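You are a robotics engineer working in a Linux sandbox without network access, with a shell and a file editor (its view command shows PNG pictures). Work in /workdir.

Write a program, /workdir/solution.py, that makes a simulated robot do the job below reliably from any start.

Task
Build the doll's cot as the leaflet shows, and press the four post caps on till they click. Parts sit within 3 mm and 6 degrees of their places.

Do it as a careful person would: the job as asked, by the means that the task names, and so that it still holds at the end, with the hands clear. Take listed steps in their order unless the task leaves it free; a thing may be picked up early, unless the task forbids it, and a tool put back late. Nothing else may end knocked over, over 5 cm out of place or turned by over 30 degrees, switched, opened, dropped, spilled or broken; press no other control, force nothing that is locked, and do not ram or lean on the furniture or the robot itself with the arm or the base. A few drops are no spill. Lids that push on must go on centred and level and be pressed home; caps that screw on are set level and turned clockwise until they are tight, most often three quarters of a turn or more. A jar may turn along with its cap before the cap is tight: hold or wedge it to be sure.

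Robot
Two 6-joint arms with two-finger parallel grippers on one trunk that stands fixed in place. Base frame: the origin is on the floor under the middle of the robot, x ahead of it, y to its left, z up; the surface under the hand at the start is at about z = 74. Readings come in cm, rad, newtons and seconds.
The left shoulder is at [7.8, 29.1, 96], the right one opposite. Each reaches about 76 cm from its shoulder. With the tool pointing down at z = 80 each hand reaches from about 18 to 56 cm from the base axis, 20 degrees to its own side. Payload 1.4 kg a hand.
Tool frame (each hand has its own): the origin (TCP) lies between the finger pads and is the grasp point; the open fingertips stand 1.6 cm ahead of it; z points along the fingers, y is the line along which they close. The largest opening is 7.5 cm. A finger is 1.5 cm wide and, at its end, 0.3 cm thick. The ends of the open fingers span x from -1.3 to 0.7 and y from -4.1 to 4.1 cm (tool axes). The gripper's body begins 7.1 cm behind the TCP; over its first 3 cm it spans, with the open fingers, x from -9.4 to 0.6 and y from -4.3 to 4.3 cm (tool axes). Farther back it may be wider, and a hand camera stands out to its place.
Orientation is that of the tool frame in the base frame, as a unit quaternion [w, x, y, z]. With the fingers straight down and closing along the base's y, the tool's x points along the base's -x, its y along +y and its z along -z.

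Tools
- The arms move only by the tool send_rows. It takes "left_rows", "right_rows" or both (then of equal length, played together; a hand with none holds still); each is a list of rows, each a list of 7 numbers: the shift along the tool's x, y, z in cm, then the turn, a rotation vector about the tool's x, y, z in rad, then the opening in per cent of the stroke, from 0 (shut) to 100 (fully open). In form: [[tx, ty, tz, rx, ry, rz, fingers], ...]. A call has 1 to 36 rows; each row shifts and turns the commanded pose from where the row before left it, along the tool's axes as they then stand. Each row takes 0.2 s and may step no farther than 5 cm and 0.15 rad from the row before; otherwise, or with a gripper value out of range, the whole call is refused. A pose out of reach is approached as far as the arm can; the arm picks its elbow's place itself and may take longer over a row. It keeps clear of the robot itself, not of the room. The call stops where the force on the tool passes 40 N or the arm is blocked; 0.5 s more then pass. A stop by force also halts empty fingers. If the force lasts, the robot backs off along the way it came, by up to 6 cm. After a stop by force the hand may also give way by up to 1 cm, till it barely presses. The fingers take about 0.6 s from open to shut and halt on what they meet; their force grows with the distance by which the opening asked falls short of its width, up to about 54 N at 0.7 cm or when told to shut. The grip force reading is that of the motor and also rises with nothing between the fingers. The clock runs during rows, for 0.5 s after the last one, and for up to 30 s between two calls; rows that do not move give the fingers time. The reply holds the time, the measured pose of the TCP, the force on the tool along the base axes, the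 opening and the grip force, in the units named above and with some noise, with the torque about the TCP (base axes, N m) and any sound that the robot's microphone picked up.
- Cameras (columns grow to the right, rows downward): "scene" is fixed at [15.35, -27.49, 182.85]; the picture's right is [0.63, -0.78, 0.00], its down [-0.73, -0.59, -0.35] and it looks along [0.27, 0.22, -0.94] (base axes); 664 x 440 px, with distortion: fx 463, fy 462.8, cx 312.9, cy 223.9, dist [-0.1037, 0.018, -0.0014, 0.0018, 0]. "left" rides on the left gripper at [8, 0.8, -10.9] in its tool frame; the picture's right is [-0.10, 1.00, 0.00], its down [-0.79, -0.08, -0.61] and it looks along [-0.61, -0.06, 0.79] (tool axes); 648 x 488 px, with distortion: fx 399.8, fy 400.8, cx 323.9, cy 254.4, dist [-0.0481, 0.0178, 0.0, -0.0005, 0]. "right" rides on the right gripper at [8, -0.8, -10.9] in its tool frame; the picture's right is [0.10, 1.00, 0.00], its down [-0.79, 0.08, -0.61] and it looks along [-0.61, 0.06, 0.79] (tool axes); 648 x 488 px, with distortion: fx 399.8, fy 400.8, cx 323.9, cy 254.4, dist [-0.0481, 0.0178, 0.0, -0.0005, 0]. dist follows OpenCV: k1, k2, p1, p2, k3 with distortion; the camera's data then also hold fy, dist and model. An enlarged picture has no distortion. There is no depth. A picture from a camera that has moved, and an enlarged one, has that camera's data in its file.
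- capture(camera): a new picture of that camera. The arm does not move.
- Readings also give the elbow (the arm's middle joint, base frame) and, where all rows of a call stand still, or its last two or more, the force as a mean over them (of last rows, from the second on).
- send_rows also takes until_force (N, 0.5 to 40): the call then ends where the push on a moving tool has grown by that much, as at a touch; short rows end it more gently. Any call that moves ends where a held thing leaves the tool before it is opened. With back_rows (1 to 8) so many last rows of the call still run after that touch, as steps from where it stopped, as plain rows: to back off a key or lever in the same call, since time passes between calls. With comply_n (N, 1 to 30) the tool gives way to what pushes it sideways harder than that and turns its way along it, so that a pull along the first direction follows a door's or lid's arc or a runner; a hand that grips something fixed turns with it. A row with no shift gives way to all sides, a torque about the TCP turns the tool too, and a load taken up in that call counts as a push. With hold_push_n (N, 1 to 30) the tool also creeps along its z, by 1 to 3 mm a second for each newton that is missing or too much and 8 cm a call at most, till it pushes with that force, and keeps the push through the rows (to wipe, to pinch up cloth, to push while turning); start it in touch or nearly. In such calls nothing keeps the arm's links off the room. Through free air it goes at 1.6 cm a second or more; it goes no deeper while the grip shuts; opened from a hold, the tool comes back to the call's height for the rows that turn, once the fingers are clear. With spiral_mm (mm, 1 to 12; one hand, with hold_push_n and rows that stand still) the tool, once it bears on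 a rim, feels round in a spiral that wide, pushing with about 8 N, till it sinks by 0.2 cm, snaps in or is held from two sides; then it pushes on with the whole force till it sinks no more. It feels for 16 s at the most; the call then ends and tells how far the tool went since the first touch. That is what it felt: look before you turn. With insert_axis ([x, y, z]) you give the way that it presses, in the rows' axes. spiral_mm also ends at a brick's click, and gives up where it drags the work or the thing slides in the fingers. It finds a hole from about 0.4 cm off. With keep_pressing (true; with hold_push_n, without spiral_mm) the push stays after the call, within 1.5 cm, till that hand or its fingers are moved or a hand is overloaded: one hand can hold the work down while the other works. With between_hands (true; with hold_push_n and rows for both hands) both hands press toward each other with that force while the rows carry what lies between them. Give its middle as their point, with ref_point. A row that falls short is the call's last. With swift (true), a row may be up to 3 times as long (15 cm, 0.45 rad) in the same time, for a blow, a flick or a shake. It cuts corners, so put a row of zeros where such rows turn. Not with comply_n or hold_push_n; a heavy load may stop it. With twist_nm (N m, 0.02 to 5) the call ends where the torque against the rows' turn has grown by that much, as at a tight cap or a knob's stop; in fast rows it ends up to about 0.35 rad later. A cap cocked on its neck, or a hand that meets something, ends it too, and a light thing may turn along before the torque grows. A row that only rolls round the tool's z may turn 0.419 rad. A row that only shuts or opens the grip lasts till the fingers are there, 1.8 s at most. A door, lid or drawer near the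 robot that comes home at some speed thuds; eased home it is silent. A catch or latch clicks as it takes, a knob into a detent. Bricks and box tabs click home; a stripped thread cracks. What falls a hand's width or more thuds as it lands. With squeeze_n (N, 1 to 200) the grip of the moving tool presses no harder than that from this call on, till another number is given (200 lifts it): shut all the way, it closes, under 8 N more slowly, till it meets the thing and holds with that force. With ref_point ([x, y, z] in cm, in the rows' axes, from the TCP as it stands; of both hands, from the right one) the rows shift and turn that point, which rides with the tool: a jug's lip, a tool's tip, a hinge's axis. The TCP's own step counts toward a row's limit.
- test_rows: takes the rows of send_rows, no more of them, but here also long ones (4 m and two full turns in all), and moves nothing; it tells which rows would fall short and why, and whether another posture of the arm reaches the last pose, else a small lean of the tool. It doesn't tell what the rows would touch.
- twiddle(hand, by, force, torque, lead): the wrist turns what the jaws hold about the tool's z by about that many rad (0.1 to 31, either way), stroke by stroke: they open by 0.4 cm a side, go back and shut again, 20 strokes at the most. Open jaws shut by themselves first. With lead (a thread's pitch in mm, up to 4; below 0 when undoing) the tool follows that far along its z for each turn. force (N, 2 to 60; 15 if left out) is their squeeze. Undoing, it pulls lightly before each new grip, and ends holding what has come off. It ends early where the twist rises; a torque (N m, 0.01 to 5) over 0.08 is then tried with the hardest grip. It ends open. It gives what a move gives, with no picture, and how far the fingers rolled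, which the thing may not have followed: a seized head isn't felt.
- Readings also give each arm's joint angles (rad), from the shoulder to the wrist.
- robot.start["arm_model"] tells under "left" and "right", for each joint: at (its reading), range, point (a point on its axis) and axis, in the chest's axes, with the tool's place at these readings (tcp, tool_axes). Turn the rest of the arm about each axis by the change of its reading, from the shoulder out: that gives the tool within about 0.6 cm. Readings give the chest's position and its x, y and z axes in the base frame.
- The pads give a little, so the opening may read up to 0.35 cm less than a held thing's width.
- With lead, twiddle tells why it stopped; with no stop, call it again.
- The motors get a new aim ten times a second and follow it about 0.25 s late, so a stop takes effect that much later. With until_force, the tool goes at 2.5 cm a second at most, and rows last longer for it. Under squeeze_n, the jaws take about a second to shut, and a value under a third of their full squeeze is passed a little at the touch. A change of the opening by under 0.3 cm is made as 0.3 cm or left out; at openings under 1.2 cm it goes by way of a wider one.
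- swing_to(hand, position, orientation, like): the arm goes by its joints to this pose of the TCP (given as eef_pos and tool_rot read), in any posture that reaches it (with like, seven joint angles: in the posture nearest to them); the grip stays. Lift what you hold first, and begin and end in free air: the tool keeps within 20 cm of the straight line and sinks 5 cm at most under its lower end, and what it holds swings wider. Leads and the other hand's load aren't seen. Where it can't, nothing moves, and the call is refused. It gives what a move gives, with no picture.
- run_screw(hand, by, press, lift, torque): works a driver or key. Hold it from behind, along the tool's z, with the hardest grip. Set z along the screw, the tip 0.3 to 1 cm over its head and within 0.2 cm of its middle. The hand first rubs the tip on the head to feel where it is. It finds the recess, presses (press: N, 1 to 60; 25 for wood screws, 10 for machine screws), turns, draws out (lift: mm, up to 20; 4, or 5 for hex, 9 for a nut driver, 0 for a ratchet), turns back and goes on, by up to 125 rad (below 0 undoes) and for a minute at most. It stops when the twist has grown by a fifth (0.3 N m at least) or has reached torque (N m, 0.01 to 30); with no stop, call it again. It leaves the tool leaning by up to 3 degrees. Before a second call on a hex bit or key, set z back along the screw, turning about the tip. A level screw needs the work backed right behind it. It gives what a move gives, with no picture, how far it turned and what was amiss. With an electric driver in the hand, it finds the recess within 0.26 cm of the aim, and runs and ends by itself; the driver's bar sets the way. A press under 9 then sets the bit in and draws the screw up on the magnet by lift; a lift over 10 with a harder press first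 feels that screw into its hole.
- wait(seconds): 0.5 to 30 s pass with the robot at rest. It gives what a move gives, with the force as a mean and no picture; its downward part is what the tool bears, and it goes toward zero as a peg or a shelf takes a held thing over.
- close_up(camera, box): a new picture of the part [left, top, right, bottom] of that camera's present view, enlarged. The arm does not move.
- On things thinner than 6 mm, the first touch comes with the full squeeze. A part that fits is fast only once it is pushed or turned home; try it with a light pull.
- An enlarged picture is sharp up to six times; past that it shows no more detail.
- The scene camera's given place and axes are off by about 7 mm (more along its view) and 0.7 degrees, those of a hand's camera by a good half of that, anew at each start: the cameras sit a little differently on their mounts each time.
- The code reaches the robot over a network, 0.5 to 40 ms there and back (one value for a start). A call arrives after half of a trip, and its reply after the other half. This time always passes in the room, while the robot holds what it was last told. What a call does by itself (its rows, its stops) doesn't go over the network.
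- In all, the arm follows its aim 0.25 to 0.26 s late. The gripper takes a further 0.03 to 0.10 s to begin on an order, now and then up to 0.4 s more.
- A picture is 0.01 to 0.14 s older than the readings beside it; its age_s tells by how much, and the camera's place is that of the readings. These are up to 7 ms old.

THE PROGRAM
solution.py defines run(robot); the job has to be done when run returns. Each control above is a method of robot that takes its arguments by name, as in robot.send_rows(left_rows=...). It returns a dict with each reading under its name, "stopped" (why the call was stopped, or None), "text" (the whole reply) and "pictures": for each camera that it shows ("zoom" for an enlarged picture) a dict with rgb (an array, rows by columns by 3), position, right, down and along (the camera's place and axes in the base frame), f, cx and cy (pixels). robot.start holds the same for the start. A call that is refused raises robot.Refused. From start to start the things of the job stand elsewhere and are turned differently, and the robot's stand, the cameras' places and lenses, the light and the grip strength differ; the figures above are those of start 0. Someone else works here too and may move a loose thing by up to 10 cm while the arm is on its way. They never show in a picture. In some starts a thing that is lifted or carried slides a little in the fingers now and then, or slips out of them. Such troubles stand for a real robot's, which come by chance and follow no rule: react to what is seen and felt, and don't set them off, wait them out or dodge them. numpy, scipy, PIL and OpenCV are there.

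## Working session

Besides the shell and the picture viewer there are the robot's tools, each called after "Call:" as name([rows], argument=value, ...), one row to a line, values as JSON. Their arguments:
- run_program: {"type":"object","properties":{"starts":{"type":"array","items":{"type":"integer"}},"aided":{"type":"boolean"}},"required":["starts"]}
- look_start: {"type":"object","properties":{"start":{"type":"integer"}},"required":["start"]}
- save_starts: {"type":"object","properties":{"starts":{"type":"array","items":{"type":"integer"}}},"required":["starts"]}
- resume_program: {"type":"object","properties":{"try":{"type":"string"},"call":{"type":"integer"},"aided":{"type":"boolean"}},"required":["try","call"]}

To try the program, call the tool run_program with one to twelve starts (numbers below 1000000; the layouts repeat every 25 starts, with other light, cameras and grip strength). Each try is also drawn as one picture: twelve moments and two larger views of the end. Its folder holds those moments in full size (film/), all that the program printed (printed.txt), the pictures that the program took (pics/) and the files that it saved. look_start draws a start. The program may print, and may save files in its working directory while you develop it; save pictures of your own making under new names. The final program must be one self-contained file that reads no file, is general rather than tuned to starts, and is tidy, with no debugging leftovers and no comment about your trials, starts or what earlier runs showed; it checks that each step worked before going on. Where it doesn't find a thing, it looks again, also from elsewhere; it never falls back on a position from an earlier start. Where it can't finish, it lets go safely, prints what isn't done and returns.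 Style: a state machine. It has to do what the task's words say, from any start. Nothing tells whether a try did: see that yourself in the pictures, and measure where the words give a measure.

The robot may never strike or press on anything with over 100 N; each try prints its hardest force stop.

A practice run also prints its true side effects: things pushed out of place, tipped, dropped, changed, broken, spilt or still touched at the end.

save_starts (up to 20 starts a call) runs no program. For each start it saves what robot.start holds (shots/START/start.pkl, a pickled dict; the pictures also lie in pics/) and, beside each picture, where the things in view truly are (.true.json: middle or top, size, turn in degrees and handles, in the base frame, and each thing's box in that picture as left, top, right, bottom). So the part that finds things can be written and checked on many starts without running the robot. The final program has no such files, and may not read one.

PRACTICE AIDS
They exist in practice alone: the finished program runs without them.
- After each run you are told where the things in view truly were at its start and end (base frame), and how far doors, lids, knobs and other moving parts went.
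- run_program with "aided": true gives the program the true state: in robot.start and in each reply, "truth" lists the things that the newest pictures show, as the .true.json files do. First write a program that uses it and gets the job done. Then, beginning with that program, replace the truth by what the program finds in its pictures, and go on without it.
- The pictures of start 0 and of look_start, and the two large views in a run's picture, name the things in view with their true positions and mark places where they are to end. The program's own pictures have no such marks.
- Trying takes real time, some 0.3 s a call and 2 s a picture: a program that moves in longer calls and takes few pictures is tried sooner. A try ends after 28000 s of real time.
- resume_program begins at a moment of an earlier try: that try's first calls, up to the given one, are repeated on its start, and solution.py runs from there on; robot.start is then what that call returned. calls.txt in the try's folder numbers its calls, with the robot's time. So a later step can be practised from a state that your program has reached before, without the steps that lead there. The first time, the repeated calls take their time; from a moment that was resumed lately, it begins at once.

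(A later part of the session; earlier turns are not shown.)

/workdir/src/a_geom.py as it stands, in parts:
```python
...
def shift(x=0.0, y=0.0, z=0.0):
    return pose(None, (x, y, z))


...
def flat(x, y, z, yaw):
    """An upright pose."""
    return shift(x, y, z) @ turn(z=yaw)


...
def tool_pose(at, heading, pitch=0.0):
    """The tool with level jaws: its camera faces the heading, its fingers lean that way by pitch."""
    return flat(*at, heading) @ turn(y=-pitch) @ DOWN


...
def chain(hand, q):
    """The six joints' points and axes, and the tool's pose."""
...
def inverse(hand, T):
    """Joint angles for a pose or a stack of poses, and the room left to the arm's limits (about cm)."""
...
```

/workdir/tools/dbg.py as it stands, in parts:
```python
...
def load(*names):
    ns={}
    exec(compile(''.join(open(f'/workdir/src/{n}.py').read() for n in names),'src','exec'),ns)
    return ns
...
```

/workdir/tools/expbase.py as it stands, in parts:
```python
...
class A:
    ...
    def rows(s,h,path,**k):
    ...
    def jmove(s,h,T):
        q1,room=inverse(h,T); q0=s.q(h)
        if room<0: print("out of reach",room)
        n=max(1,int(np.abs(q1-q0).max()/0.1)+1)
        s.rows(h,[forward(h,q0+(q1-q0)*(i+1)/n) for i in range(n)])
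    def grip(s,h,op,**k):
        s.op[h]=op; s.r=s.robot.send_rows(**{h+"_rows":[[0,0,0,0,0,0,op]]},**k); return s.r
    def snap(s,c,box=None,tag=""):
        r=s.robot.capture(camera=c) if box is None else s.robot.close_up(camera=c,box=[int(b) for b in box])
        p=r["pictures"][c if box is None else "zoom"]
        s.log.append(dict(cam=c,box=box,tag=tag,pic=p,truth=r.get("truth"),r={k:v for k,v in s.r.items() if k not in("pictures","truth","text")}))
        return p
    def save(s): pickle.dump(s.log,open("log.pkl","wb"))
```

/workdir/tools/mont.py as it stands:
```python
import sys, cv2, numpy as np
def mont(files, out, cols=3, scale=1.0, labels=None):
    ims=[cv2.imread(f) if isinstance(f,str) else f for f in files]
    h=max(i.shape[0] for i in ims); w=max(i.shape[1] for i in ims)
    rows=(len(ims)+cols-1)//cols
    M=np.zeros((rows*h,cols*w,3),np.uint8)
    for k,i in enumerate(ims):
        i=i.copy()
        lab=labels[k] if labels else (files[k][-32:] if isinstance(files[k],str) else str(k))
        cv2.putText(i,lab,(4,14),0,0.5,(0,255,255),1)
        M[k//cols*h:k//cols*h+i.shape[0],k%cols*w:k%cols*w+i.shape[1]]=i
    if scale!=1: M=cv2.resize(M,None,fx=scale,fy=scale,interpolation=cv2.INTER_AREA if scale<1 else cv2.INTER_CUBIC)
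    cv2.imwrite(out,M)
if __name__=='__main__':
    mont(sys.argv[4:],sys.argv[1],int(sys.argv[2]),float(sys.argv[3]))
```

```bash
cd /workdir && cat > /tmp/pr.py <<'E'
import sys; sys.path.insert(0,'tools')
from dbg import *
np.set_printoptions(precision=2)
ns=load('a_geom'); globals().update(ns)
for s in (9,):
    o=pickle.load(open(f'runs/011_start{s}/log.pkl','rb'))
    for e in o:
        r=e['r']; qa=inverse('right',e['aim'])[0]; q=inverse('right',e['T'])[0]
        P,Ax,T=chain('right',q); F=np.array(r.get('right_mean force',r['right_ft_force'])); M=np.array(r['right_moment'])
        tau=np.einsum('ij,ij->i',Ax,np.cross((T[:3,3]-P)/100,F)+M)
        print(e['tag'],r['t'],e['T'][:3,3],'aimz %.2f'%e['aim'][2,3],F,M,'lag',np.degrees(qa-q),'tau',-tau,r['stopped'] or '')
    print([e['r']['text'] for e in o if e['tag'] in('until','hold','swing')][:3])
E
python3 /tmp/pr.py | sed 's/  */ /g'
```

```text
swing 1.7 [ 41.81 -54.34 84.43] aimz 84.00 [-3.5 -0.4 -0.3] [-0.02 0.03 -0.02] lag [ 0.43 1.1 -0.88 0.58 -0.24 -0.1 ] tau [ 1.02 -0.45 -0.83 -0.64 -0.42 0.08] 
shut 3.4 [ 41.89 -54.21 84.33] aimz 84.00 [-2.86 1.29 0.17] [-0.01 -0.02 -0.03] lag [ 0.25 0.3 0.23 -0.36 -0.19 -0.07] tau [ 0.26 -0.27 -0.81 -0.73 -0.09 -0.01] 
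down 5.5 [ 42.04 -54.35 79.75] aimz 79.00 [ 0.21 -0.47 1.61] [ 0.04 0.02 -0.03] lag [ 0.26 0.82 0.36 -0.49 -0.27 -0.06] tau [ 0.15 0.7 0.42 0. -0.02 -0.02] 
step 6.8 [ 42.06 -54.35 79.01] aimz 78.30 [ 1.2 -1.17 1.51] [ 0. 0.04 -0.05] lag [ 0.27 0.61 0.63 -0.71 -0.2 -0.05] tau [ 0.18 0.87 0.79 0.3 -0.07 -0.04] 
step 8.2 [ 42.08 -54.37 78.28] aimz 77.60 [ 0.5 -1.21 1.48] [ 0.02 0. -0.02] lag [ 0.25 0.71 0.4 -0.43 -0.28 -0.07] tau [ 0.33 0.8 0.63 0.19 -0.1 0.01] 
step 9.5 [ 42.07 -54.34 77.61] aimz 76.90 [ 0.17 -0.83 1.4 ] [-0.03 0.06 0.01] lag [ 0.25 0.67 0.53 -0.66 -0.2 -0.06] tau [ 0.25 0.66 0.44 0.05 -0.16 0.04] 
step 10.8 [ 42.11 -54.36 76.93] aimz 76.20 [ 0.53 -1.08 1.51] [ 0.02 0. -0.02] lag [ 0.24 0.73 0.48 -0.56 -0.16 0.07] tau [ 0.28 0.82 0.63 0.18 -0.08 0.01] 
step 12.1 [ 42.11 -54.37 76.22] aimz 75.50 [ 0.04 -0.81 1.23] [0.01 0.02 0. ] lag [ 0.24 0.62 0.66 -0.74 -0.2 0.07] tau [ 0.28 0.59 0.38 0.04 -0.11 0.03] 
step 13.4 [ 42.17 -54.4 75.64] aimz 74.80 [-0.71 -0.23 2.64] [ 0.05 -0.01 -0.07] lag [ 0.24 0.74 0.75 -0.84 -0.16 0.07] tau [ 0.33 0.99 0.33 -0.24 -0.05 -0.04] 
step 14.8 [ 42.18 -54.41 75.59] aimz 74.10 [-2.18 0.46 4.84] [ 0.05 -0.05 -0.01] lag [ 0.18 1.63 0.63 -1.43 -0.35 0.01] tau [ 0.38 1.61 0.23 -0.68 -0.07 0.03] 
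step 16.1 [ 42.17 -54.41 75.54] aimz 73.40 [-3.34 1.19 7.44] [ 0.04 -0.06 -0.02] lag [ 0.19 2.41 0.7 -2.29 -0.35 0.02] tau [ 0.4 2.42 0.27 -1.1 -0.08 0.02] 
step 17.4 [ 42.17 -54.42 75.49] aimz 72.70 [-4.51 2.51 9.62] [-0.01 -0.1 -0.01] lag [ 0.2 3.18 0.79 -3.15 -0.35 0.03] tau [ 0.2 3.04 0.16 -1.54 -0.03 0.01] 
step 18.7 [ 42.2 -54.41 75.44] aimz 72.00 [-3.63 1.23 11.97] [-0.02 -0.08 -0.04] lag [ 0.17 3.95 0.89 -4.01 -0.35 -0. ] tau [ 0.48 4.3 1.09 -1.3 -0.15 0.01] 
step 20.1 [ 42.2 -54.42 75.39] aimz 71.30 [-6.06 3.37 14.72] [ 0.01 -0.15 -0.06] lag [ 0.19 4.49 1.38 -5.3 -0.31 0.02] tau [ 0.32 4.83 0.56 -2.16 -0.01 -0.03] 
step 21.4 [ 42.2 -54.43 75.36] aimz 70.60 [-4.3 1.59 17.36] [-0.03 -0.12 -0.01] lag [ 0.19 5.24 1.54 -6.32 -0.34 0.02] tau [ 0.48 6.43 1.89 -1.69 -0.15 0.04] 
back 22.7 [ 42.2 -54.43 75.4 ] aimz 71.30 [-4.25 1.9 14.52] [ 0.02 -0.07 -0.03] lag [ 0.19 4.37 1.63 -5.54 -0.34 0.02] tau [ 0.38 5.15 1.24 -1.67 -0.08 0.01] 
back 24.0 [ 42.18 -54.45 75.46] aimz 72.00 [ 0.38 -1.68 12.45] [ 0.01 -0.03 -0.03] lag [ 0.22 3.55 1.65 -4.74 -0.34 0.05] tau [ 0.54 5.46 2.81 -0.2 -0.18 0.02] 
back 25.3 [ 42.18 -54.44 75.51] aimz 72.70 [ 1.37 -1.95 10.21] [ 0.03 -0.04 -0.02] lag [ 0.21 2.76 1.61 -3.91 -0.34 0.04] tau [ 0.39 4.73 2.71 0.12 -0.1 0.02] 
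back 26.6 [ 42.22 -54.42 75.54] aimz 73.40 [ 2.5 -2.71 8.26] [ 0.07 0.01 -0.07] lag [ 0.17 1.89 1.66 -3.09 -0.34 -0. ] tau [ 0.44 4.13 2.74 0.47 -0.09 -0.03] 
back 28.0 [ 42.22 -54.42 75.59] aimz 74.10 [ 3.62 -3.6 5.82] [ 0.06 0. -0.02] lag [ 0.17 1.13 1.54 -2.22 -0.34 -0. ] tau [ 0.44 3.42 2.77 0.93 -0.11 0.02] 
up 30.1 [ 41.58 -53.94 80.12] aimz 81.10 [ 0.24 -1.04 -1.64] [-0.01 -0.01 -0.01] lag [ 0.15 -1.18 -0.33 0.27 -0.25 -0.03] tau [ 0.32 -0.53 -0.06 0.28 -0.12 0.02] 
until 31.0 [ 41.57 -54.01 80.05] aimz 71.10 [-0.2 -0.4 -0.7] [ 0. -0.02 0.03] lag [ 0.19 8.97 4.12 -14.3 -0.36 0.01] tau [ 0.16 -0.26 -0.1 0.06 -0.06 0.05] stopped in row 2 (right hand): the force on the tool changed by as much as was asked; the commanded pose now lies on the row's line, as far along as the tool got
after 32.3 [ 41.57 -54.01 80.05] aimz 71.10 [0.25 0.06 0.2 ] [ 0.01 -0.04 -0.02] lag [ 0.19 8.97 4.12 -14.3 -0.36 0.01] tau [-0.06 0.14 0.12 0.06 0.06 -0.03] 
after 33.6 [ 41.79 -54.16 79.93] aimz 70.40 [ 1.29 -0.84 1.02] [ 0.03 0.02 -0.01] lag [ 0.18 9.81 4.02 -14.43 -0.42 -0.13] tau [-0. 0.63 0.65 0.29 0.02 -0.01] 
up3 35.4 [ 41.22 -53.76 81.27] aimz 73.40 [-0.33 0.2 -2.57] [ 0. -0.03 0. ] lag [ 0.17 6.5 5.91 -15.04 -0.42 -0.16] tau [ 0.01 -1.07 -0.58 0.07 0.02 0. ] 
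hold 39.9 [ 41.86 -54.22 75.61] aimz 73.40 [ 1.05 -0.79 2.89] [ 0. 0.03 -0.04] lag [ 0.22 2.17 1.14 -3.58 -0.32 0.04] tau [ 0.07 1.44 0.96 0.16 -0.03 -0.04] 
after 41.2 [ 41.86 -54.22 75.61] aimz 73.40 [ 1.76 -1.53 4.26] [0.06 0.04 0.02] lag [ 0.17 2.09 1.3 -3.72 -0.46 -0.01] tau [ 0.1 2.16 1.51 0.3 -0.02 0.03] 
up5 43.3 [ 41.24 -53.76 78.5 ] aimz 78.40 [-0.73 0.23 -1.98] [-0.04 0. 0. ] lag [ 0.17 -0.58 0.89 -2.6 -0.33 -0.01] tau [ 0.09 -0.91 -0.58 -0.05 -0.07 0.01] 
up5 45.5 [ 41.4 -53.82 83.36] aimz 83.40 [-0.8 0.33 -2.39] [-0.05 -0.03 0.03] lag [ 0.1 -1.44 2.08 -3.15 -0.39 -0.08] tau [ 0.04 -1.03 -0.65 -0.02 -0.05 0.04] 
swing 46.6 [ 46.86 -52.17 83.47] aimz 84.00 [ 3.8 -3. -2.3] [0.03 0.01 0.02] lag [ 0.33 -0.92 0.4 -0.21 0.16 -0.05] tau [ 0.36 -0.45 0.94 0.92 -0.11 0.04] 
shut 47.9 [ 46.85 -52.16 83.44] aimz 84.00 [ 3.57 -2.5 -0.81] [ 0.02 0.01 -0.06] lag [ 0.32 -0.92 0.33 -0.14 0.16 -0.06] tau [ 0.29 0.17 1.24 0.93 -0.1 -0.04] 
down 50.1 [ 47.18 -52.32 79.75] aimz 79.00 [-0.48 -0.41 1.72] [ 0.01 0.02 -0.06] lag [ 0.35 0.76 0.45 -0.51 0.28 -0.04] tau [ 0.34 0.71 0.39 0.06 -0.13 -0.03] 
step 51.4 [ 47.14 -52.26 79. ] aimz 78.30 [-0.3 -0.4 1.59] [ 0.04 0.07 -0.02] lag [ 0.29 0.78 0.33 -0.51 0.23 -0.08] tau [ 0.25 0.62 0.34 0.03 -0.09 0. ] 
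step 52.7 [ 47.19 -52.3 78.32] aimz 77.60 [ 0.02 -0.03 1.69] [ 0.04 0.06 -0.03] lag [ 0.3 0.72 0.49 -0.61 0.26 0.04] tau [ 0.04 0.69 0.42 0.07 -0.01 -0.03] 
step 54.0 [ 47.19 -52.3 77.62] aimz 76.90 [ 0.19 -0.58 2.12] [ 0.02 0.06 -0.04] lag [ 0.3 0.75 0.45 -0.59 0.26 0.04] tau [ 0.24 0.97 0.7 0.21 -0.1 -0.01] 
step 55.4 [ 47.18 -52.31 76.91] aimz 76.20 [ 0.1 -0.23 1.92] [ 0. 0.04 -0.03] lag [ 0.32 0.77 0.4 -0.56 0.27 0.05] tau [ 0.1 0.86 0.57 0.16 -0.06 -0.01] 
step 56.7 [ 47.2 -52.28 76.22] aimz 75.50 [-0.02 -0.44 2.09] [ 0.04 0.04 -0.03] lag [ 0.27 0.8 0.37 -0.56 0.25 0.01] tau [ 0.22 0.92 0.59 0.16 -0.07 -0.02] 
step 58.0 [ 47.2 -52.3 76.05] aimz 74.80 [-2.08 -0.05 5.98] [ 0.1 0.08 -0.02] lag [ 0.3 1.56 0.49 -1.45 0.26 0.03] tau [ 0.5 2.2 0.79 -0.06 -0.14 0. ] 
step 59.3 [ 47.21 -52.32 75.99] aimz 74.10 [-3.67 1.02 8.98] [0.09 0.13 0.07] lag [ 0.27 2.49 0.61 -2.48 0.11 -0.07] tau [ 0.33 3.13 0.81 -0.3 -0.09 0.09] 
step 60.6 [ 47.21 -52.31 75.92] aimz 73.40 [-5.96 2.23 13.27] [ 0.11 0.14 -0.02] lag [ 0.26 3.46 0.63 -3.47 0.1 -0.08] tau [ 0.43 4.51 0.92 -0.58 -0.13 0.01] 
step 62.0 [ 47.21 -52.32 75.87] aimz 72.70 [-8.71 3.77 17.55] [0.11 0.14 0.03] lag [ 0.27 4.46 0.65 -4.49 0.11 -0.07] tau [ 0.36 5.8 0.82 -0.97 -0.1 0.05] 
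step 63.3 [ 47.2 -52.33 75.81] aimz 72.00 [-9.54 4.31 21.16] [ 0.14 0.18 -0.01] lag [ 0.29 5.48 0.6 -5.46 0.12 -0.06] tau [ 0.36 7.16 1.35 -0.96 -0.1 0.01] 
step 64.6 [ 47.21 -52.34 75.77] aimz 71.30 [-12.49 5.62 25.18] [0.15 0.14 0.01] lag [ 0.29 6.53 0.56 -6.46 0.12 -0.05] tau [ 0.46 8.34 1.18 -1.36 -0.11 0.02] 
back 65.9 [ 47.22 -52.32 75.82] aimz 72.00 [-10.43 5.31 21.37] [0.14 0.11 0. ] lag [ 0.26 5.48 0.64 -5.49 0.11 -0.08] tau [ 0.14 7.07 0.97 -1.18 0.01 -0.02] 
back 67.2 [ 47.24 -52.32 75.87] aimz 72.70 [-8.21 3.9 17.72] [0.07 0.05 0. ] lag [ 0.25 4.42 0.73 -4.53 0.1 -0.09] tau [ 0.22 6.05 1.12 -0.77 -0.05 0. ] 
back 68.5 [ 47.24 -52.31 75.92] aimz 73.40 [-6.2 2.87 14.31] [0.13 0.07 0. ] lag [ 0.24 3.42 0.72 -3.51 0.1 -0.1 ] tau [ 0.2 4.93 1.05 -0.57 0. -0.02] 
back 69.9 [ 47.22 -52.32 75.98] aimz 74.10 [-4.41 1.77 10.27] [ 0.11 0.05 -0.03] lag [ 0.26 2.46 0.64 -2.47 0.11 -0.08] tau [ 0.28 3.57 0.82 -0.37 -0.04 -0.04] 
back 71.2 [ 47.21 -52.31 76.05] aimz 74.80 [-2.63 0.41 7.18] [0.04 0. 0. ] lag [ 0.26 1.55 0.51 -1.43 0.1 -0.08] tau [ 0.42 2.7 0.94 -0.03 -0.12 0.02] 
up 73.3 [ 46.51 -51.88 80.77] aimz 81.80 [ 0.08 -0.46 -2.3 ] [ 0.01 -0.03 -0.02] lag [ 0.22 -0.92 -0.79 0.6 0.17 -0.02] tau [ 0.19 -0.95 -0.53 -0.08 -0.05 -0.01] 
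until 74.3 [ 46.48 -51.92 80.72] aimz 71.80 [ 0.1 -0.2 -0.4] [-0.01 0.01 0. ] lag [ 0.29 12.66 2.61 -16.37 0.18 -0.07] tau [ 0.06 -0.15 -0.05 0.01 -0.03 0.01] stopped in row 2 (right hand): the force on the tool changed by as much as was asked; the commanded pose now lies on the row's line, as far along as the tool got
after 75.6 [ 46.48 -51.92 80.72] aimz 71.80 [-0.13 -0.1 0.28] [ 0.01 0.03 -0.03] lag [ 0.29 12.66 2.61 -16.37 0.18 -0.07] tau [ 0.1 0.08 0.02 -0.03 -0.04 -0.02] 
after 77.0 [ 46.71 -52.04 80.75] aimz 71.10 [ 0.28 -0.22 1.81] [0. 0.01 0. ] lag [ 0.29 13.72 2.51 -16.7 0.22 -0.02] tau [ 0.03 0.85 0.64 0.21 -0.01 0. ] 
up3 78.7 [ 46.18 -51.76 82.09] aimz 74.10 [-0.38 -0.01 -2.39] [-0.03 -0.02 0.01] lag [ 0.28 10.59 4.01 -16.75 0.15 -0.04] tau [ 0.08 -1.06 -0.77 -0.21 -0.04 0.03] 
hold 83.2 [ 46.72 -52.04 76.05] aimz 74.10 [-0.33 -0.02 3.41] [0.05 0.08 0.02] lag [ 0.25 3.04 0.12 -3.51 0.12 -0.03] tau [ 0.06 1.36 0.71 0.1 -0.01 0.02] 
after 84.5 [ 46.72 -52.04 76.05] aimz 74.10 [-1.23 0.51 4.87] [0.05 0.07 0.01] lag [ 0.25 3.04 0.12 -3.51 0.12 -0.03] tau [ 0.05 1.81 0.69 -0.03 -0.01 0.01] 
up5 86.6 [ 46.05 -51.69 79.14] aimz 79.10 [ 0.77 -0.19 -2.72] [-0.02 -0.03 -0.02] lag [ 0.28 0.57 -0.15 -2.58 0.15 -0.04] tau [-0.07 -1.02 -0.42 0.03 0.02 -0.03] 
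up5 88.8 [ 46.23 -51.77 84.06] aimz 84.10 [-0.19 -0.29 -2.39] [-0.02 -0.04 -0.03] lag [ 0.26 0.04 0.53 -2.72 0.14 -0.06] tau [ 0.19 -1. -0.67 -0.12 -0.07 -0.01] 
['t: 1.7\nleft_eef_pos: [32.49, 27.84, 99.92]\nleft_tool_rot: [-0.009, 0.0, 1.0, -0.007]\nleft_ft_force: [1.4, -1.0, 1.0]\nleft_moment: [0.02, 0.04, -0.02]\nleft_opening: 7.51\nleft_finger_force: 0.1\nleft_joint angles: [0.061, 0.159, 0.0, 1.58, 1.419, 1.557, 0.061]\nleft_elbow: [12.2, 29.61, 122.1]\nright_eef_pos: [41.81, -54.34, 84.43]\nright_tool_rot: [0.006, 0.3, 0.954, -0.004]\nright_ft_force: [-3.5, -0.4, -0.3]\nright_moment: [-0.02, 0.03, -0.02]\nright_opening: 7.51\nright_finger_force: 0.0\nright_joint angles: [-0.597, 0.888, 0.0, 1.086, 1.154, 1.574, 0.012]\nright_elbow: [24.6, -42.61, 112.6]\nchest position: [0.01, -0.01, 95.99]\nchest axes: [[1.0, -0.0002, 0.0], [0.0002, 1.0, 0.0], [0.0, 0.0, 1.0]]', "t: 31.0\nleft_eef_pos: [32.48, 27.83, 99.92]\nleft_tool_rot: [-0.009, 0.0, 1.0, -0.007]\nleft_ft_force: [0.5, 0.1, -0.5]\nleft_moment: [-0.02, -0.01, 0.01]\nleft_opening: 7.51\nleft_finger_force: 0.1\nleft_joint angles: [0.063, 0.159, 0.0, 1.58, 1.419, 1.557, 0.063]\nleft_elbow: [12.2, 29.61, 122.1]\nright_eef_pos: [41.57, -54.01, 80.05]\nright_tool_rot: [-0.011, 0.297, 0.955, 0.0]\nright_ft_force: [-0.2, -0.4, -0.7]\nright_moment: [0.0, -0.02, 0.03]\nright_opening: 0.0\nright_finger_force: 39.4\nright_joint angles: [-0.592, 0.962, 0.0, 1.136, 1.066, 1.576, 0.012]\nright_elbow: [25.6, -43.21, 111.09]\nright joints allow a turn about the tool's z of: [2.094, -2.094]\nchest position: [0.01, -0.0, 95.99]\nchest axes: [[1.0, 0.0, 0.0], [0.0, 1.0, 0.0], [0.0, 0.0, 1.0]]\nstopped in row 2 (right hand): the force on the tool changed by as much as was asked; the commanded pose now lies on the row's line, as far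 along as the tool got", "t: 39.9\nleft_eef_pos: [32.48, 27.83, 99.92]\nleft_tool_rot: [-0.009, 0.0, 1.0, -0.007]\nleft_ft_force: [-0.3, -0.1, -0.2]\nleft_mean force: [0.11, 0.03, -0.05]\nleft_moment: [0.02, -0.01, -0.02]\nleft_opening: 7.51\nleft_finger_force: 0.1\nleft_joint angles: [0.063, 0.159, 0.0, 1.58, 1.419, 1.557, 0.063]\nleft_elbow: [12.2, 29.61, 122.1]\nright_eef_pos: [41.86, -54.22, 75.61]\nright_tool_rot: [-0.003, 0.297, 0.955, -0.002]\nright_ft_force: [1.9, -1.2, 4.3]\nright_mean force: [1.05, -0.79, 2.89]\nright_moment: [0.0, 0.03, -0.04]\nright_opening: 0.0\nright_finger_force: 38.8\nright_joint angles: [-0.593, 1.03, 0.0, 1.187, 0.93, 1.576, 0.012]\nright_elbow: [26.41, -43.79, 109.61]\nright joints allow a turn about the tool's z of: [2.094, -2.094]\nchest position: [0.0, 0.01, 95.99]\nchest axes: [[1.0, 0.0, 0.0001], [0.0, 1.0, -0.0001], [-0.0001, 0.0001, 1.0]]"]
```

```bash
cd /workdir
cat > /tmp/exp.py <<'E'
def run(robot):
    a=A(robot); h="right"
    f=[t for t in robot.start["truth"] if "frame" in t["name"]][0]
    print(f)
    F=flat(42,-20,74,-math.pi/2); G=tool_pose((0,-6.4,4.2),math.pi,0.1)
    a.jmove("left",tool_pose((20,45,100),0.8,0))
    a.jmove(h,shift(z=18)@F@G); a.grip(h,70); a.snap(h); a.rows(h,[shift(z=6)@F@G]); a.snap(h); a.rows(h,[shift(z=-.5)@F@G]); a.grip(h,0); a.snap(h)
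    print(a.r["right_opening"],a.r["right_eef_pos"])
    a.rows(h,[shift(z=5)@F@G]); a.grip(h,0); a.snap(h); a.snap("scene"); print(a.r["right_ft_force"],a.r["right_moment"],a.r["right_eef_pos"])
    F2=flat(42,-12,74,-math.pi/2-0.7)
    a.rows(h,[shift(z=5)@F2@G]);a.snap(h); a.rows(h,[shift(z=2)@F2@G,shift(z=1)@F2@G,shift(z=0)@F2@G]); a.grip(h,70); a.rows(h,[shift(z=18)@F2@G]); a.snap(h); a.snap("scene")
    a.save()
E
cat src/a_geom.py tools/expbase.py /tmp/exp.py > solution.py
```

```text
(no output)
```

Call:
run_program(starts=[24], aided=true)

```text
start 24: the program ran to its end; ended at 20 s after 20 calls; force stops 0; side effects: none; picture: runs/012_start24/film.png
truly, at the start (base frame, cm): cot frame middle [41.5, -19.5, 82.0], turned -90.0 degrees; bed slat middle [23.9, -23.7, 74.5], turned -27.0 degrees; bed slat middle [62.3, -47.8, 74.5], turned -71.0 degrees; bed slat middle [47.0, -57.1, 74.5], turned 132.0 degrees; headboard middle [52.0, 8.4, 80.2], turned -102.0 degrees; footboard middle [50.4, 1.0, 78.7], turned -102.0 degrees; cot spindle middle [26.7, 18.1, 80.6], turned -146.0 degrees; cot spindle middle [29.2, 14.4, 80.6], turned -146.0 degrees; cot spindle middle [31.8, 10.7, 80.6], turned -146.0 degrees; cot spindle middle [34.3, 7.0, 80.6], turned -146.0 degrees; cot spindle middle [30.8, 21.0, 80.6], turned -146.0 degrees; cot spindle middle [33.3, 17.3, 80.6], turned -146.0 degrees; cot spindle middle [35.9, 13.6, 80.6], turned -146.0 degrees; cot spindle middle [38.4, 9.9, 80.6], turned -146.0 degrees; top rail middle [31.6, -47.7, 74.7], turned -90.0 degrees; top rail middle [37.4, -47.3, 74.7], turned 87.0 degrees
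truly, at the end (base frame, cm): cot frame middle [42.2, -12.9, 83.3], turned -133.0 degrees; bed slat middle [23.9, -23.7, 74.5], turned -27.0 degrees; bed slat middle [62.3, -47.8, 74.5], turned -71.0 degrees; bed slat middle [47.0, -57.1, 74.5], turned 132.0 degrees; headboard middle [52.3, 8.8, 80.2], turned -105.0 degrees; footboard middle [50.5, 1.6, 78.7], turned -105.0 degrees; cot spindle middle [26.7, 18.1, 80.6], turned -146.0 degrees; cot spindle middle [29.2, 14.4, 80.6], turned -146.0 degrees; cot spindle middle [31.8, 10.7, 80.6], turned -146.0 degrees; cot spindle middle [34.3, 7.0, 80.6], turned -146.0 degrees; cot spindle middle [30.8, 21.0, 80.6], turned -146.0 degrees; cot spindle middle [33.3, 17.3, 80.6], turned -146.0 degrees; cot spindle middle [35.9, 13.6, 80.6], turned -146.0 degrees; cot spindle middle [38.4, 9.9, 80.6], turned -146.0 degrees; top rail middle [31.6, -47.7, 74.7], turned -90.0 degrees; top rail middle [37.4, -47.3, 74.7], turned 87.0 degrees
{'name': 'cot frame', 'centre': [41.5, -19.5, 82.0], 'size': [26.0, 15.0, 16.0], 'yaw': -90.0, 'tilt': 0, 'foot_top_z': [74.0, 90.0]}
3.19 [35.57, -19.88, 77.63]
[-1.1, 0.6, -5.9] [-0.02, 0.2, 0.03] [34.03, -20.26, 81.64]
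```

View /workdir/runs/012_start24/film.png

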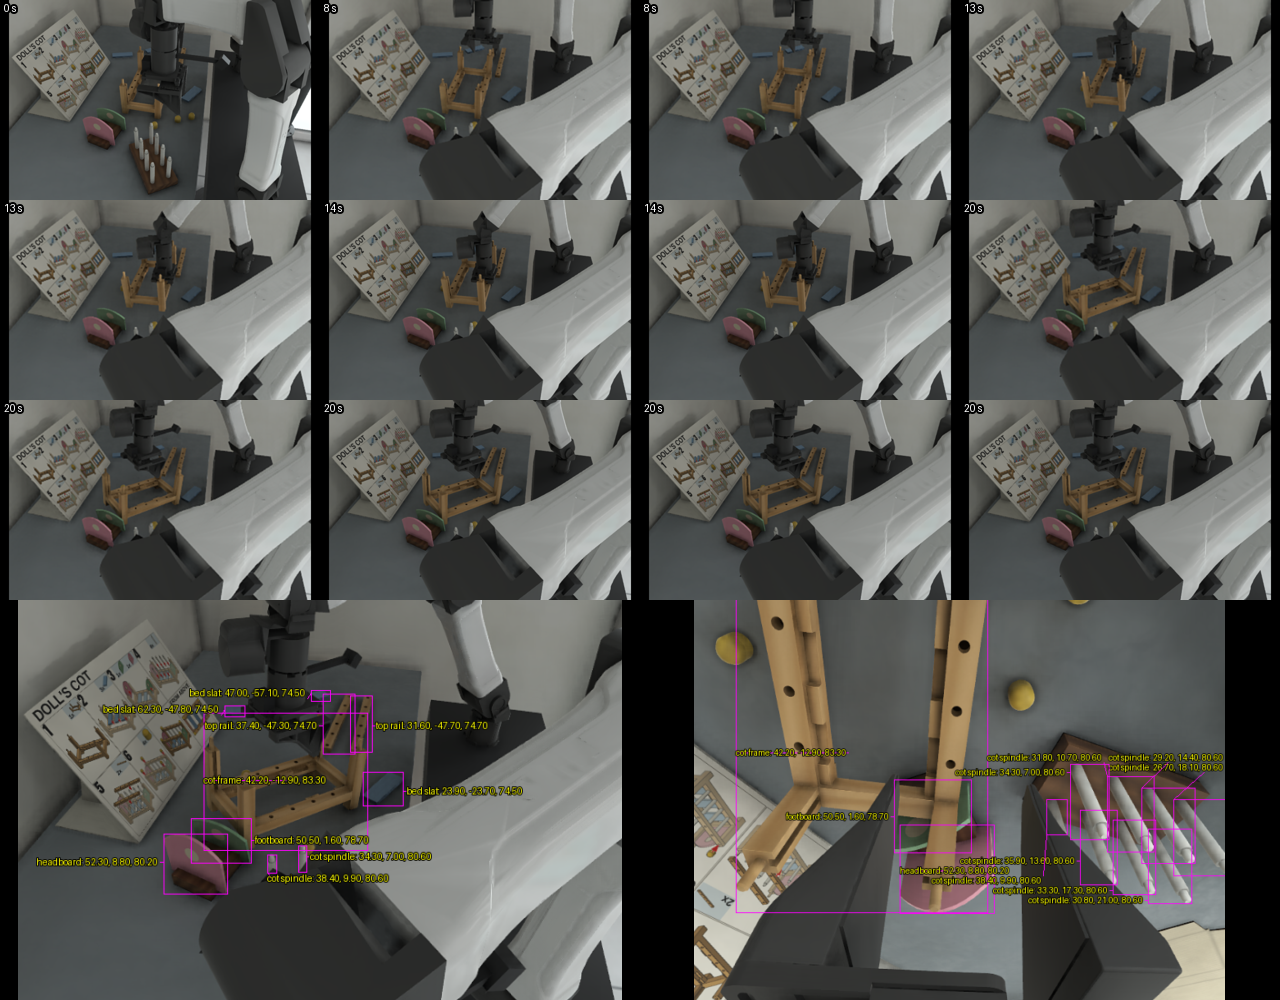

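```bash
cd /workdir && cat tools/mont.py; ls runs/012_start24/pics; python3 - <<'E'
import sys,glob; sys.path.insert(0,'tools')
import cv2,numpy as np
f=sorted(glob.glob('runs/012_start24/pics/*right.png'))[-6:]
im=[cv2.resize(cv2.imread(x),None,fx=.75,fy=.75) for x in f]
cv2.imwrite('view/a.png',np.vstack([np.hstack(im[:3]),np.hstack(im[3:])]))
E
```

```text
import sys, cv2, numpy as np
def mont(files, out, cols=3, scale=1.0, labels=None):
    ims=[cv2.imread(f) if isinstance(f,str) else f for f in files]
    h=max(i.shape[0] for i in ims); w=max(i.shape[1] for i in ims)
    rows=(len(ims)+cols-1)//cols
    M=np.zeros((rows*h,cols*w,3),np.uint8)
    for k,i in enumerate(ims):
        i=i.copy()
        lab=labels[k] if labels else (files[k][-32:] if isinstance(files[k],str) else str(k))
        cv2.putText(i,lab,(4,14),0,0.5,(0,255,255),1)
        M[k//cols*h:k//cols*h+i.shape[0],k%cols*w:k%cols*w+i.shape[1]]=i
    if scale!=1: M=cv2.resize(M,None,fx=scale,fy=scale,interpolation=cv2.INTER_AREA if scale<1 else cv2.INTER_CUBIC)
    cv2.imwrite(out,M)
if __name__=='__main__':
    mont(sys.argv[4:],sys.argv[1],int(sys.argv[2]),float(sys.argv[3]))
000_left.json
000_left.png
000_right.json
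000_right.png
000_scene.json
000_scene.png
005_right.json
005_right.png
007_right.json
007_right.png
010_right.json
010_right.png
014_right.json
014_right.png
015_scene.json
015_scene.png
017_right.json
017_right.png
022_right.json
022_right.png
023_scene.json
023_scene.png
```

View /workdir/view/a.png

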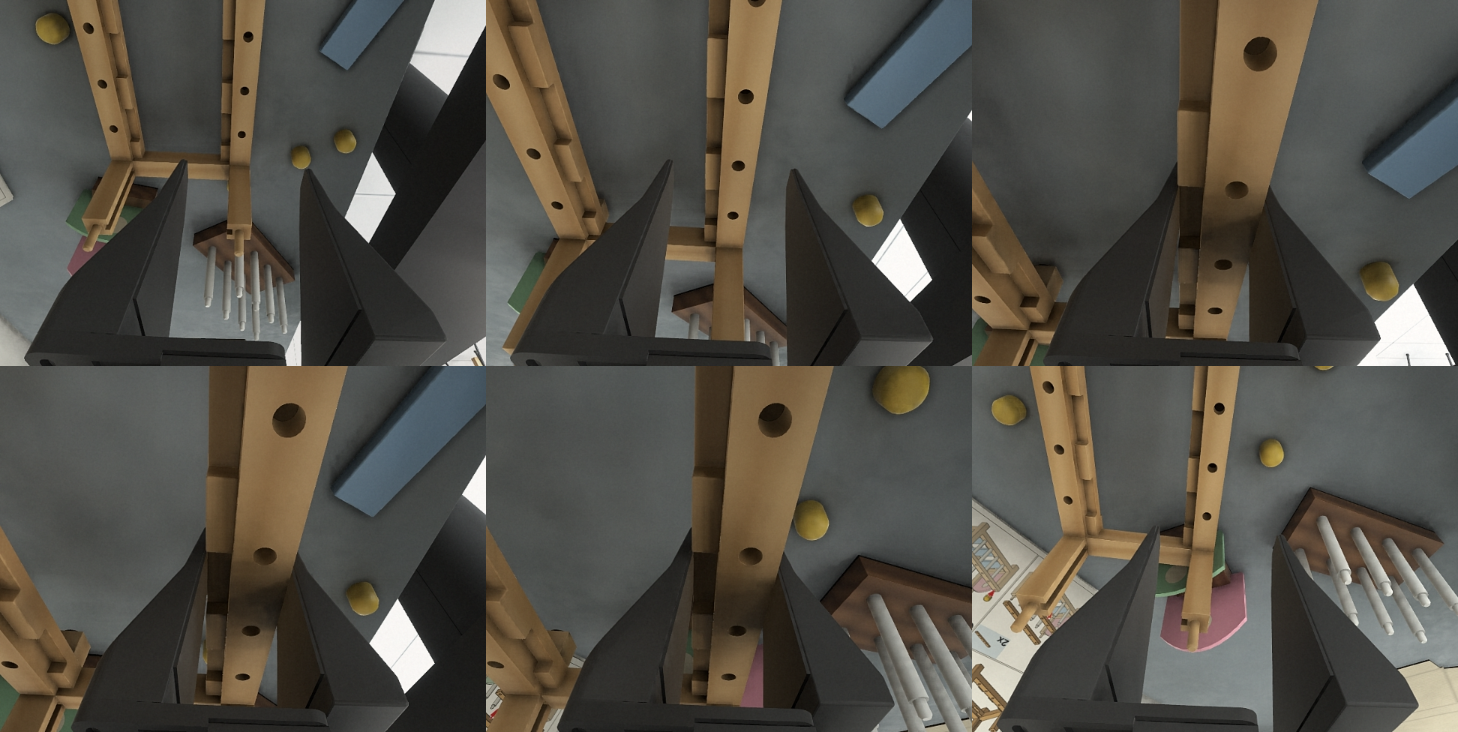

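```bash
cd /workdir
cat tools/framefit.py; cat /tmp/fing.py | head -40; cat /tmp/parts.py | head -70; ls /tmp/*.pkl
```

```text
from dbg import *
ns=load('a_geom','b_solid','d_pic'); globals().update(ns)
G=dict(px=11.9,py=6.4,pwx=1.1,pwo=1.1,pwi=1.1,ph=13.3,pinr=0.4,pinh=16.0,rt=5.2,rb=3.0,ro=7.5,ri=5.3,et=5.2,eb=3.0,eo=12.7,ei=11.1,h1=2.3,h2=6.9,hy=6.4,hr=0.45,lw=4.3,lt=3.9,lb=3.0,bt=4.7,n0=1.95,n1=4.7,n2=8.6,gw=0.4,gd=5.9,pinx=11.9,piny=6.4)
def frame(g,pitch=0.3):
    g=type('g',(),g); S=[]; o=dict(pitch=pitch)
    for sx in (-1,1):
        S.append(box((sx*g.ei,sx*g.eo),(-5.4,5.4),(g.eb,g.et),WOOD,**o))
        for sy in (-1,1):
            X=(sx*(g.px-g.pwx),sx*(g.px+g.pwx))
            S.append(box(X,(sy*(g.py-g.pwi),sy*(g.py+g.pwo)),(0,g.et),WOOD,**o))
            S.append(box(X,(sy*g.gd,sy*(g.py+g.pwo)),(g.et,g.ph),WOOD,**o))
            for k in (-1,1): S.append(box((sx*g.px+k*g.gw,sx*g.px+k*g.pwx),(sy*(g.py-g.pwi),sy*g.gd),(g.et,g.ph),WOOD,**o))
            S.append(round_solid(sx*g.pinx,sy*g.piny,[(g.pinr,g.ph),(g.pinr,g.pinh-0.15),(g.pinr-0.15,g.pinh)],WOOD,**o))
            for h in (g.h1,g.h2): S.append(hole(sx*h,sy*g.hy,g.rt,g.hr))
            S.append(box((sx*g.n0,sx*g.n1),(sy*g.lw,sy*g.ri),(g.lt,g.bt),WOOD,**o))
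            S.append(box((sx*g.n2,sx*10.8),(sy*g.lw,sy*g.ri),(g.lt,g.bt),WOOD,**o))
    for sy in (-1,1):
        S.append(box((-10.9,10.9),(sy*g.ri,sy*g.ro),(g.rb,g.rt),WOOD,**o))
        S.append(box((-10.9,10.9),(sy*g.lw,sy*g.ri),(g.lb,g.lt),WOOD,**o))
    return Body(S)
if __name__=='__main__':
    B=frame(G); ims=[]
    pic=Picture(loadpic('runs/004_start8/pics/007_zoom.png')); F=flat(42.8,-10.8,74,np.radians(82))
    T0=inv(pic.read)@F
    f=Fit(pic,lambda x:[(B,T0@from_vec(x))],[1,1,1,.01,.01,.02],(40,30,20,12,8,5,3)); print(f.x,f.share)
    cv2.imwrite('view/a.png',draw(ns,pic,f.scene,f.outlines,k=3))
import sys; sys.path.insert(0,'/workdir/tools')
from paramfit import *
ns=load('a_geom','b_solid','d_pic'); globals().update(ns)
MOUNT={'left':from_vec([7.99,0.79,-11.12,-0.4964,-0.5474,1.6022]),'right':from_vec([8.02,-0.81,-10.91,-0.5334,-0.4838,1.416])}
G=dict(z0=1.6,f0=0.45,b0=-0.7,t0=0.22,za=1.4,fa=0.62,ba=-1.0,ta=0.27,z1=-0.9,f1=0.62,b1=-2.9,t1=0.7,i1=0.03,z2=-4.2,f2=0.62,b2=-6.0,t2=2.1,i2=0.3,i0=0.0)
def fingers(g,op):
    g=type('g',(),g); S=[]
    for s in (-1,1):
        def ring(z,f,b,t,u,i,j): return [(f,s*(op/2+i),z),(f,s*(op/2+t),z),(b,s*(op/2+j),z),(b,s*(op/2+u),z)]
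        r0=ring(g.z0,g.f0,g.b0,g.t0,g.t0,g.i0,g.i0); ra=ring(g.za,g.fa,g.ba,g.ta,g.ta,g.i0,g.i0); r1=ring(g.z1,g.f1,g.b1,g.t1,g.t1,g.i1,g.i1); r2=ring(g.z2,g.f2,g.b2,g.t2,g.t2,g.i2,g.i2)
        r3=ring(-7.1,0.62,-9.4,2.4,2.4,0.45,0.45); S.append(Solid(r2+r3,METAL,drawn=False))
        S+=[Solid(r0+ra,METAL,pitch=0.1),Solid(ra+r1,METAL,pitch=0.12),Solid(r1+r2,METAL,pitch=0.15)]
    S.append(box((-9.4,0.6),(-4.3,4.3),(-10,-6.4),METAL,drawn=False))
    return Body(S)
groups=[]
for run in ['008_start6','008_start8','008_start16','008_start24']:
    log=pickle.load(open(f'runs/{run}/log.pkl','rb'))
    for h in SIDE:
        grp=[]
        for e in log:
            if e['tag']=='fingers' and e['cam']==h:
                op=e['r'][h+'_opening']; op=min([7.5,3.79,1.5,0.0],key=lambda v:abs(v-op)) if abs(op-1.5)>0.5 else op
                if op>0: grp.append(dict(pic=Picture(e['pic']),T=inv(MOUNT[h]),arg=op))
        groups.append(grp)
for s in list(range(25))+[25,50,28,33,43]:
    d=pickle.load(open(f'shots/{s}/start.pkl','rb'))
    for h in SIDE: groups.append([dict(pic=Picture(d['pictures'][h]),T=inv(MOUNT[h]),arg=7.5)])
B=fingers(G,7.5)
for grp in groups:
    v=grp[0]; pic=v['pic']; o=Outline(pic,[(B,v['T'])],0); P=apply(v['T'],o.points)
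    L=cv2.GaussianBlur(pic.likeness(METAL,pic.rgb).astype(np.float32),(0,0),1.0)
    X=np.array(list(itertools.product(np.arange(-.8,.81,.06),np.arange(-.8,.81,.06),np.arange(-.9,.91,.15))))
    px=pic.project(P[None,::2]+X[:,None]).astype(np.float32); a=o.across[::2].astype(np.float32)
    smp=lambda p:cv2.remap(L,p[...,0],p[...,1],cv2.INTER_LINEAR)
    sc=np.tanh(2*(smp(px-2*a)-smp(px+2*a))).mean(1); v['x']=np.r_[X[sc.argmax()],0,0,0]
free=[k for k in G if k not in('z0','z2','t0','f2')]
G=paramfit(ns,fingers,G,free,groups,(6,6,4,4,3,3,2,2,2),posesig=[.25,.25,.3,.004,.004,.004],side='left')
X=np.array([g[0]['x'] for g in groups]); print(X.mean(0),X.std(0)); print(X[:8])
ims=[draw(ns,v['pic'],v['scene'],[v['o']],k=2) for v in [groups[2][1],groups[2][3],groups[5][2],groups[20][0]]]
mont(ims,'view/a.png',2,0.75)
import sys; sys.path.insert(0,'/workdir/tools')
from paramfit import *
ns=load('a_geom','b_solid','d_pic'); globals().update(ns)
def blockb(g,arg=None):
    g=type('g',(),g); S=[box((-g.bx,g.bx),(-g.by,g.by),(0.1,g.bh),BROWN)]
    for x in (-g.sx,g.sx):
        for y in (-1.5,-0.5,0.5,1.5):
            S.append(round_solid(x,y*g.sy,[(g.r,g.bh),(g.r,g.sh)],WHITE)); S.append(round_solid(x,y*g.sy,[(g.rt,g.sh),(g.rt,g.top-g.ch),(g.rc,g.top)],WHITE,pitch=0.15))
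    return Body(S)
def board(x,w,t,z0,side,top,mat):
    rise=top-side; R=(w*w+rise*rise)/(2*rise); ys=np.linspace(-w,w,13)
    pr=[(-w,z0),(w,z0)]+[(y,top-rise*(y/w)**2) for y in ys]
    return Solid([(x+s*t,y,z) for s in(-1,1) for y,z in pr],mat)
def rackb(g,arg=None):
    g=type('g',(),g)
    return Body([board(-3.8,g.w,g.t,g.z0,g.hs,g.ht,PINK),board(g.fx,g.w,g.t,g.z0,g.fs,g.ft,GREEN),box((g.x0,g.x1),(-g.ry,g.ry),(0.1,g.rh),BROWN)])
GB=dict(bx=4.7,by=8.95,bh=2.3,sx=2.5,sy=4.5,r=0.6,sh=10.75,rt=0.39,top=12.0,ch=0.22,rc=0.22)
GR=dict(w=5.75,t=0.3,z0=0.8,hs=8.8,ht=11.6,fs=6.4,ft=8.6,fx=3.8,x0=-6,x1=6,ry=4,rh=3.2)
vb=[];vr=[]
def add(lst,build,G,pic,W,big=False):
    B=build(G); T=inv(pic.read)@W
    M,sc=slide(pic,[(B,T)],reach=100 if big else 60); T=M@T
    f=Fit(pic,lambda x:[(B,T@from_vec(x))],[1,1,1,.05,.05,.05],(16,12,8,5)); pass
    if f.count>150 and f.share>0.4: lst.append([dict(pic=pic,T=f.scene[0][1])]); return f.scene[0][1]
for run in ['008_start6','008_start8','008_start16','008_start24']:
    log=pickle.load(open(f'runs/{run}/log.pkl','rb')); tr=log[0]['truth']
    sp=[t for t in tr if t['name']=='cot spindle']; hb=[t for t in tr if t['name']=='headboard'][0]
    WB=flat(*np.mean([t['centre'][:2] for t in sp],0),74,np.radians(sp[0]['yaw'])) if len(sp)==8 else None
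    WR=flat(*hb['centre'][:2],74,np.radians(hb['yaw']))@shift(3.8)
    T=None
    for e in log:
        for tag,lst,build,G,W in(('cot spindle',vb,blockb,GB,WB),('headboard',vr,rackb,GR,WR)):
            if e['tag']==tag and W is not None:
                if e['box'] is None: pic=Picture(e['pic']); T=add(lst,build,G,pic,W)
                elif T is not None: lst.append([dict(pic=Picture(e['pic'],pic.grey),T=T)])
    if run=='008_start8':
        pic=Picture(loadpic('runs/004_start8/pics/008_zoom.png'))
        D=flat(42.8,-10.8,74,np.radians(82)); D=D@from_vec([-0.266,0.313,0.262,0.008,0.005,-0.012])@inv(D)
        add(vb,blockb,GB,pic,D@WB); add(vr,rackb,GR,pic,D@WR); sb,sr=vb[-1][0],vr[-1][0]
print()
GB=paramfit(ns,blockb,GB,[k for k in GB if k not in('sy','top')],vb,(10,8,6,4,3,3,2,2))
GR=paramfit(ns,rackb,GR,[k for k in GR if k not in('w','z0')],vr,(20,16,12,10,8,6,4,3,3,2,2),prior=1)

def capb(g,arg=None):
    g=type('g',(),g); return Body([round_solid(0,0,[(g.r,0),(g.r,g.h1),(g.r2,g.h2),(g.r3,2.4)],YELLOW,pitch=0.15)])
pic=Picture(loadpic('runs/004_start8/pics/009_zoom.png')); vc=[]
GC=dict(r=1.15,h1=1.5,r2=0.9,h2=2.1,r3=0.4)
for px in [(292,270),(469,268),(425,378)]:
    C=inv(D)@pic.read; d=C[:3,:3]@pic.rays(px); P=C[:3,3]+d*(74-C[2,3])/d[2]; B=capb(GC); T=inv(C)@shift(*P)
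    M,sc=slide(pic,[(B,T)],30,(0,)); vc.append([dict(pic=pic,T=M@T)])
GC=paramfit(ns,capb,GC,['h1','r2','h2','r3'],vc,(6,4,3,3,2,2),posesig=[2,2,2,.005,.005,.005])
def railb(g,arg=None):
    g=type('g',(),g); return Body([box((-13,13),(-g.w,g.w),(0,g.h),WOOD)]+[hole(s*x,0,g.h,r) for s in(-1,1) for x,r in((g.h1,g.r),(g.h2,g.r),(g.h3,g.r3))])
GL=dict(w=1.1,h=1.4,h1=2.3,h2=6.9,h3=11.9,r=0.4,r3=0.4); vl=[]
for s in (0,1,5,7,10,15,17,19,24,6,22):
    d=pickle.load(open(f'shots/{s}/start.pkl','rb'))
    for t in json.load(open(f'shots/{s}/pics/000_right.true.json'))['things']:
        if t['name']=='top rail': add(vl,railb,GL,Picture(d['pictures']['right']),flat(*t['centre'][:2],74,np.radians(t['yaw'])))
print(len(vl)); GL=paramfit(ns,railb,GL,list(GL),vl,(4,3,2,2))
from framefit import frame,G
G.update(ph=13.5,rt=5.0,rb=3.0,et=5.0,eb=3.0,lt=3.7,bt=4.4,lb=3.0,hr=0.4,eo=13,ei=10.8,gw=0.37,gd=5.83,pinh=16.03); B=frame(G)
log=pickle.load(open('runs/007_start0/log.pkl','rb')); pic=Picture(log[0]['pic']); T=inv(pic.read)@flat(44.6,-11.2,74,np.radians(-93)); T=slide(pic,[(B,T)])[0]@T
T=Fit(pic,lambda x:[(B,T@from_vec(x))],[1,1,1,.05,.05,.05],(12,8,5,3,2)).scene[0][1]; p1=Picture(log[1]['pic'],pic.grey)
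p8=Picture(loadpic('runs/004_start8/pics/007_zoom.png')); T8=inv(p8.read)@flat(42.8,-10.8,74,np.radians(82))@from_vec([-0.266,0.313,0.262,0.008,0.005,-0.012]); T8=Fit(p8,lambda x:[(B,T8@from_vec(x))],[1,1,1,.05,.05,.05],(8,5,3,2)).scene[0][1]
def rect(pic,T,y):
    X,Z=np.meshgrid(np.arange(-11,11,1/88),np.arange(5.6,2.6,-1/88)); im=np.clip(1.5*pic.sample(pic.project(apply(T,np.stack([X,0*X+y,Z],-1))))[:,:,::-1],0,255).astype(np.uint8).copy()
    for x in range(-10,11): cv2.line(im,((x+11)*88,0),((x+11)*88,30),(255,255,0),1); cv2.putText(im,str(x),((x+11)*88+2,14),0,0.5,(255,255,0))
    for z in np.arange(3,5.5,.5):
        for x in range(0,1900,176): cv2.line(im,(x,int((5.6-z)*88)),(x+12,int((5.6-z)*88)),(255,255,0),1)
    return im
/tmp/cal.pkl
```

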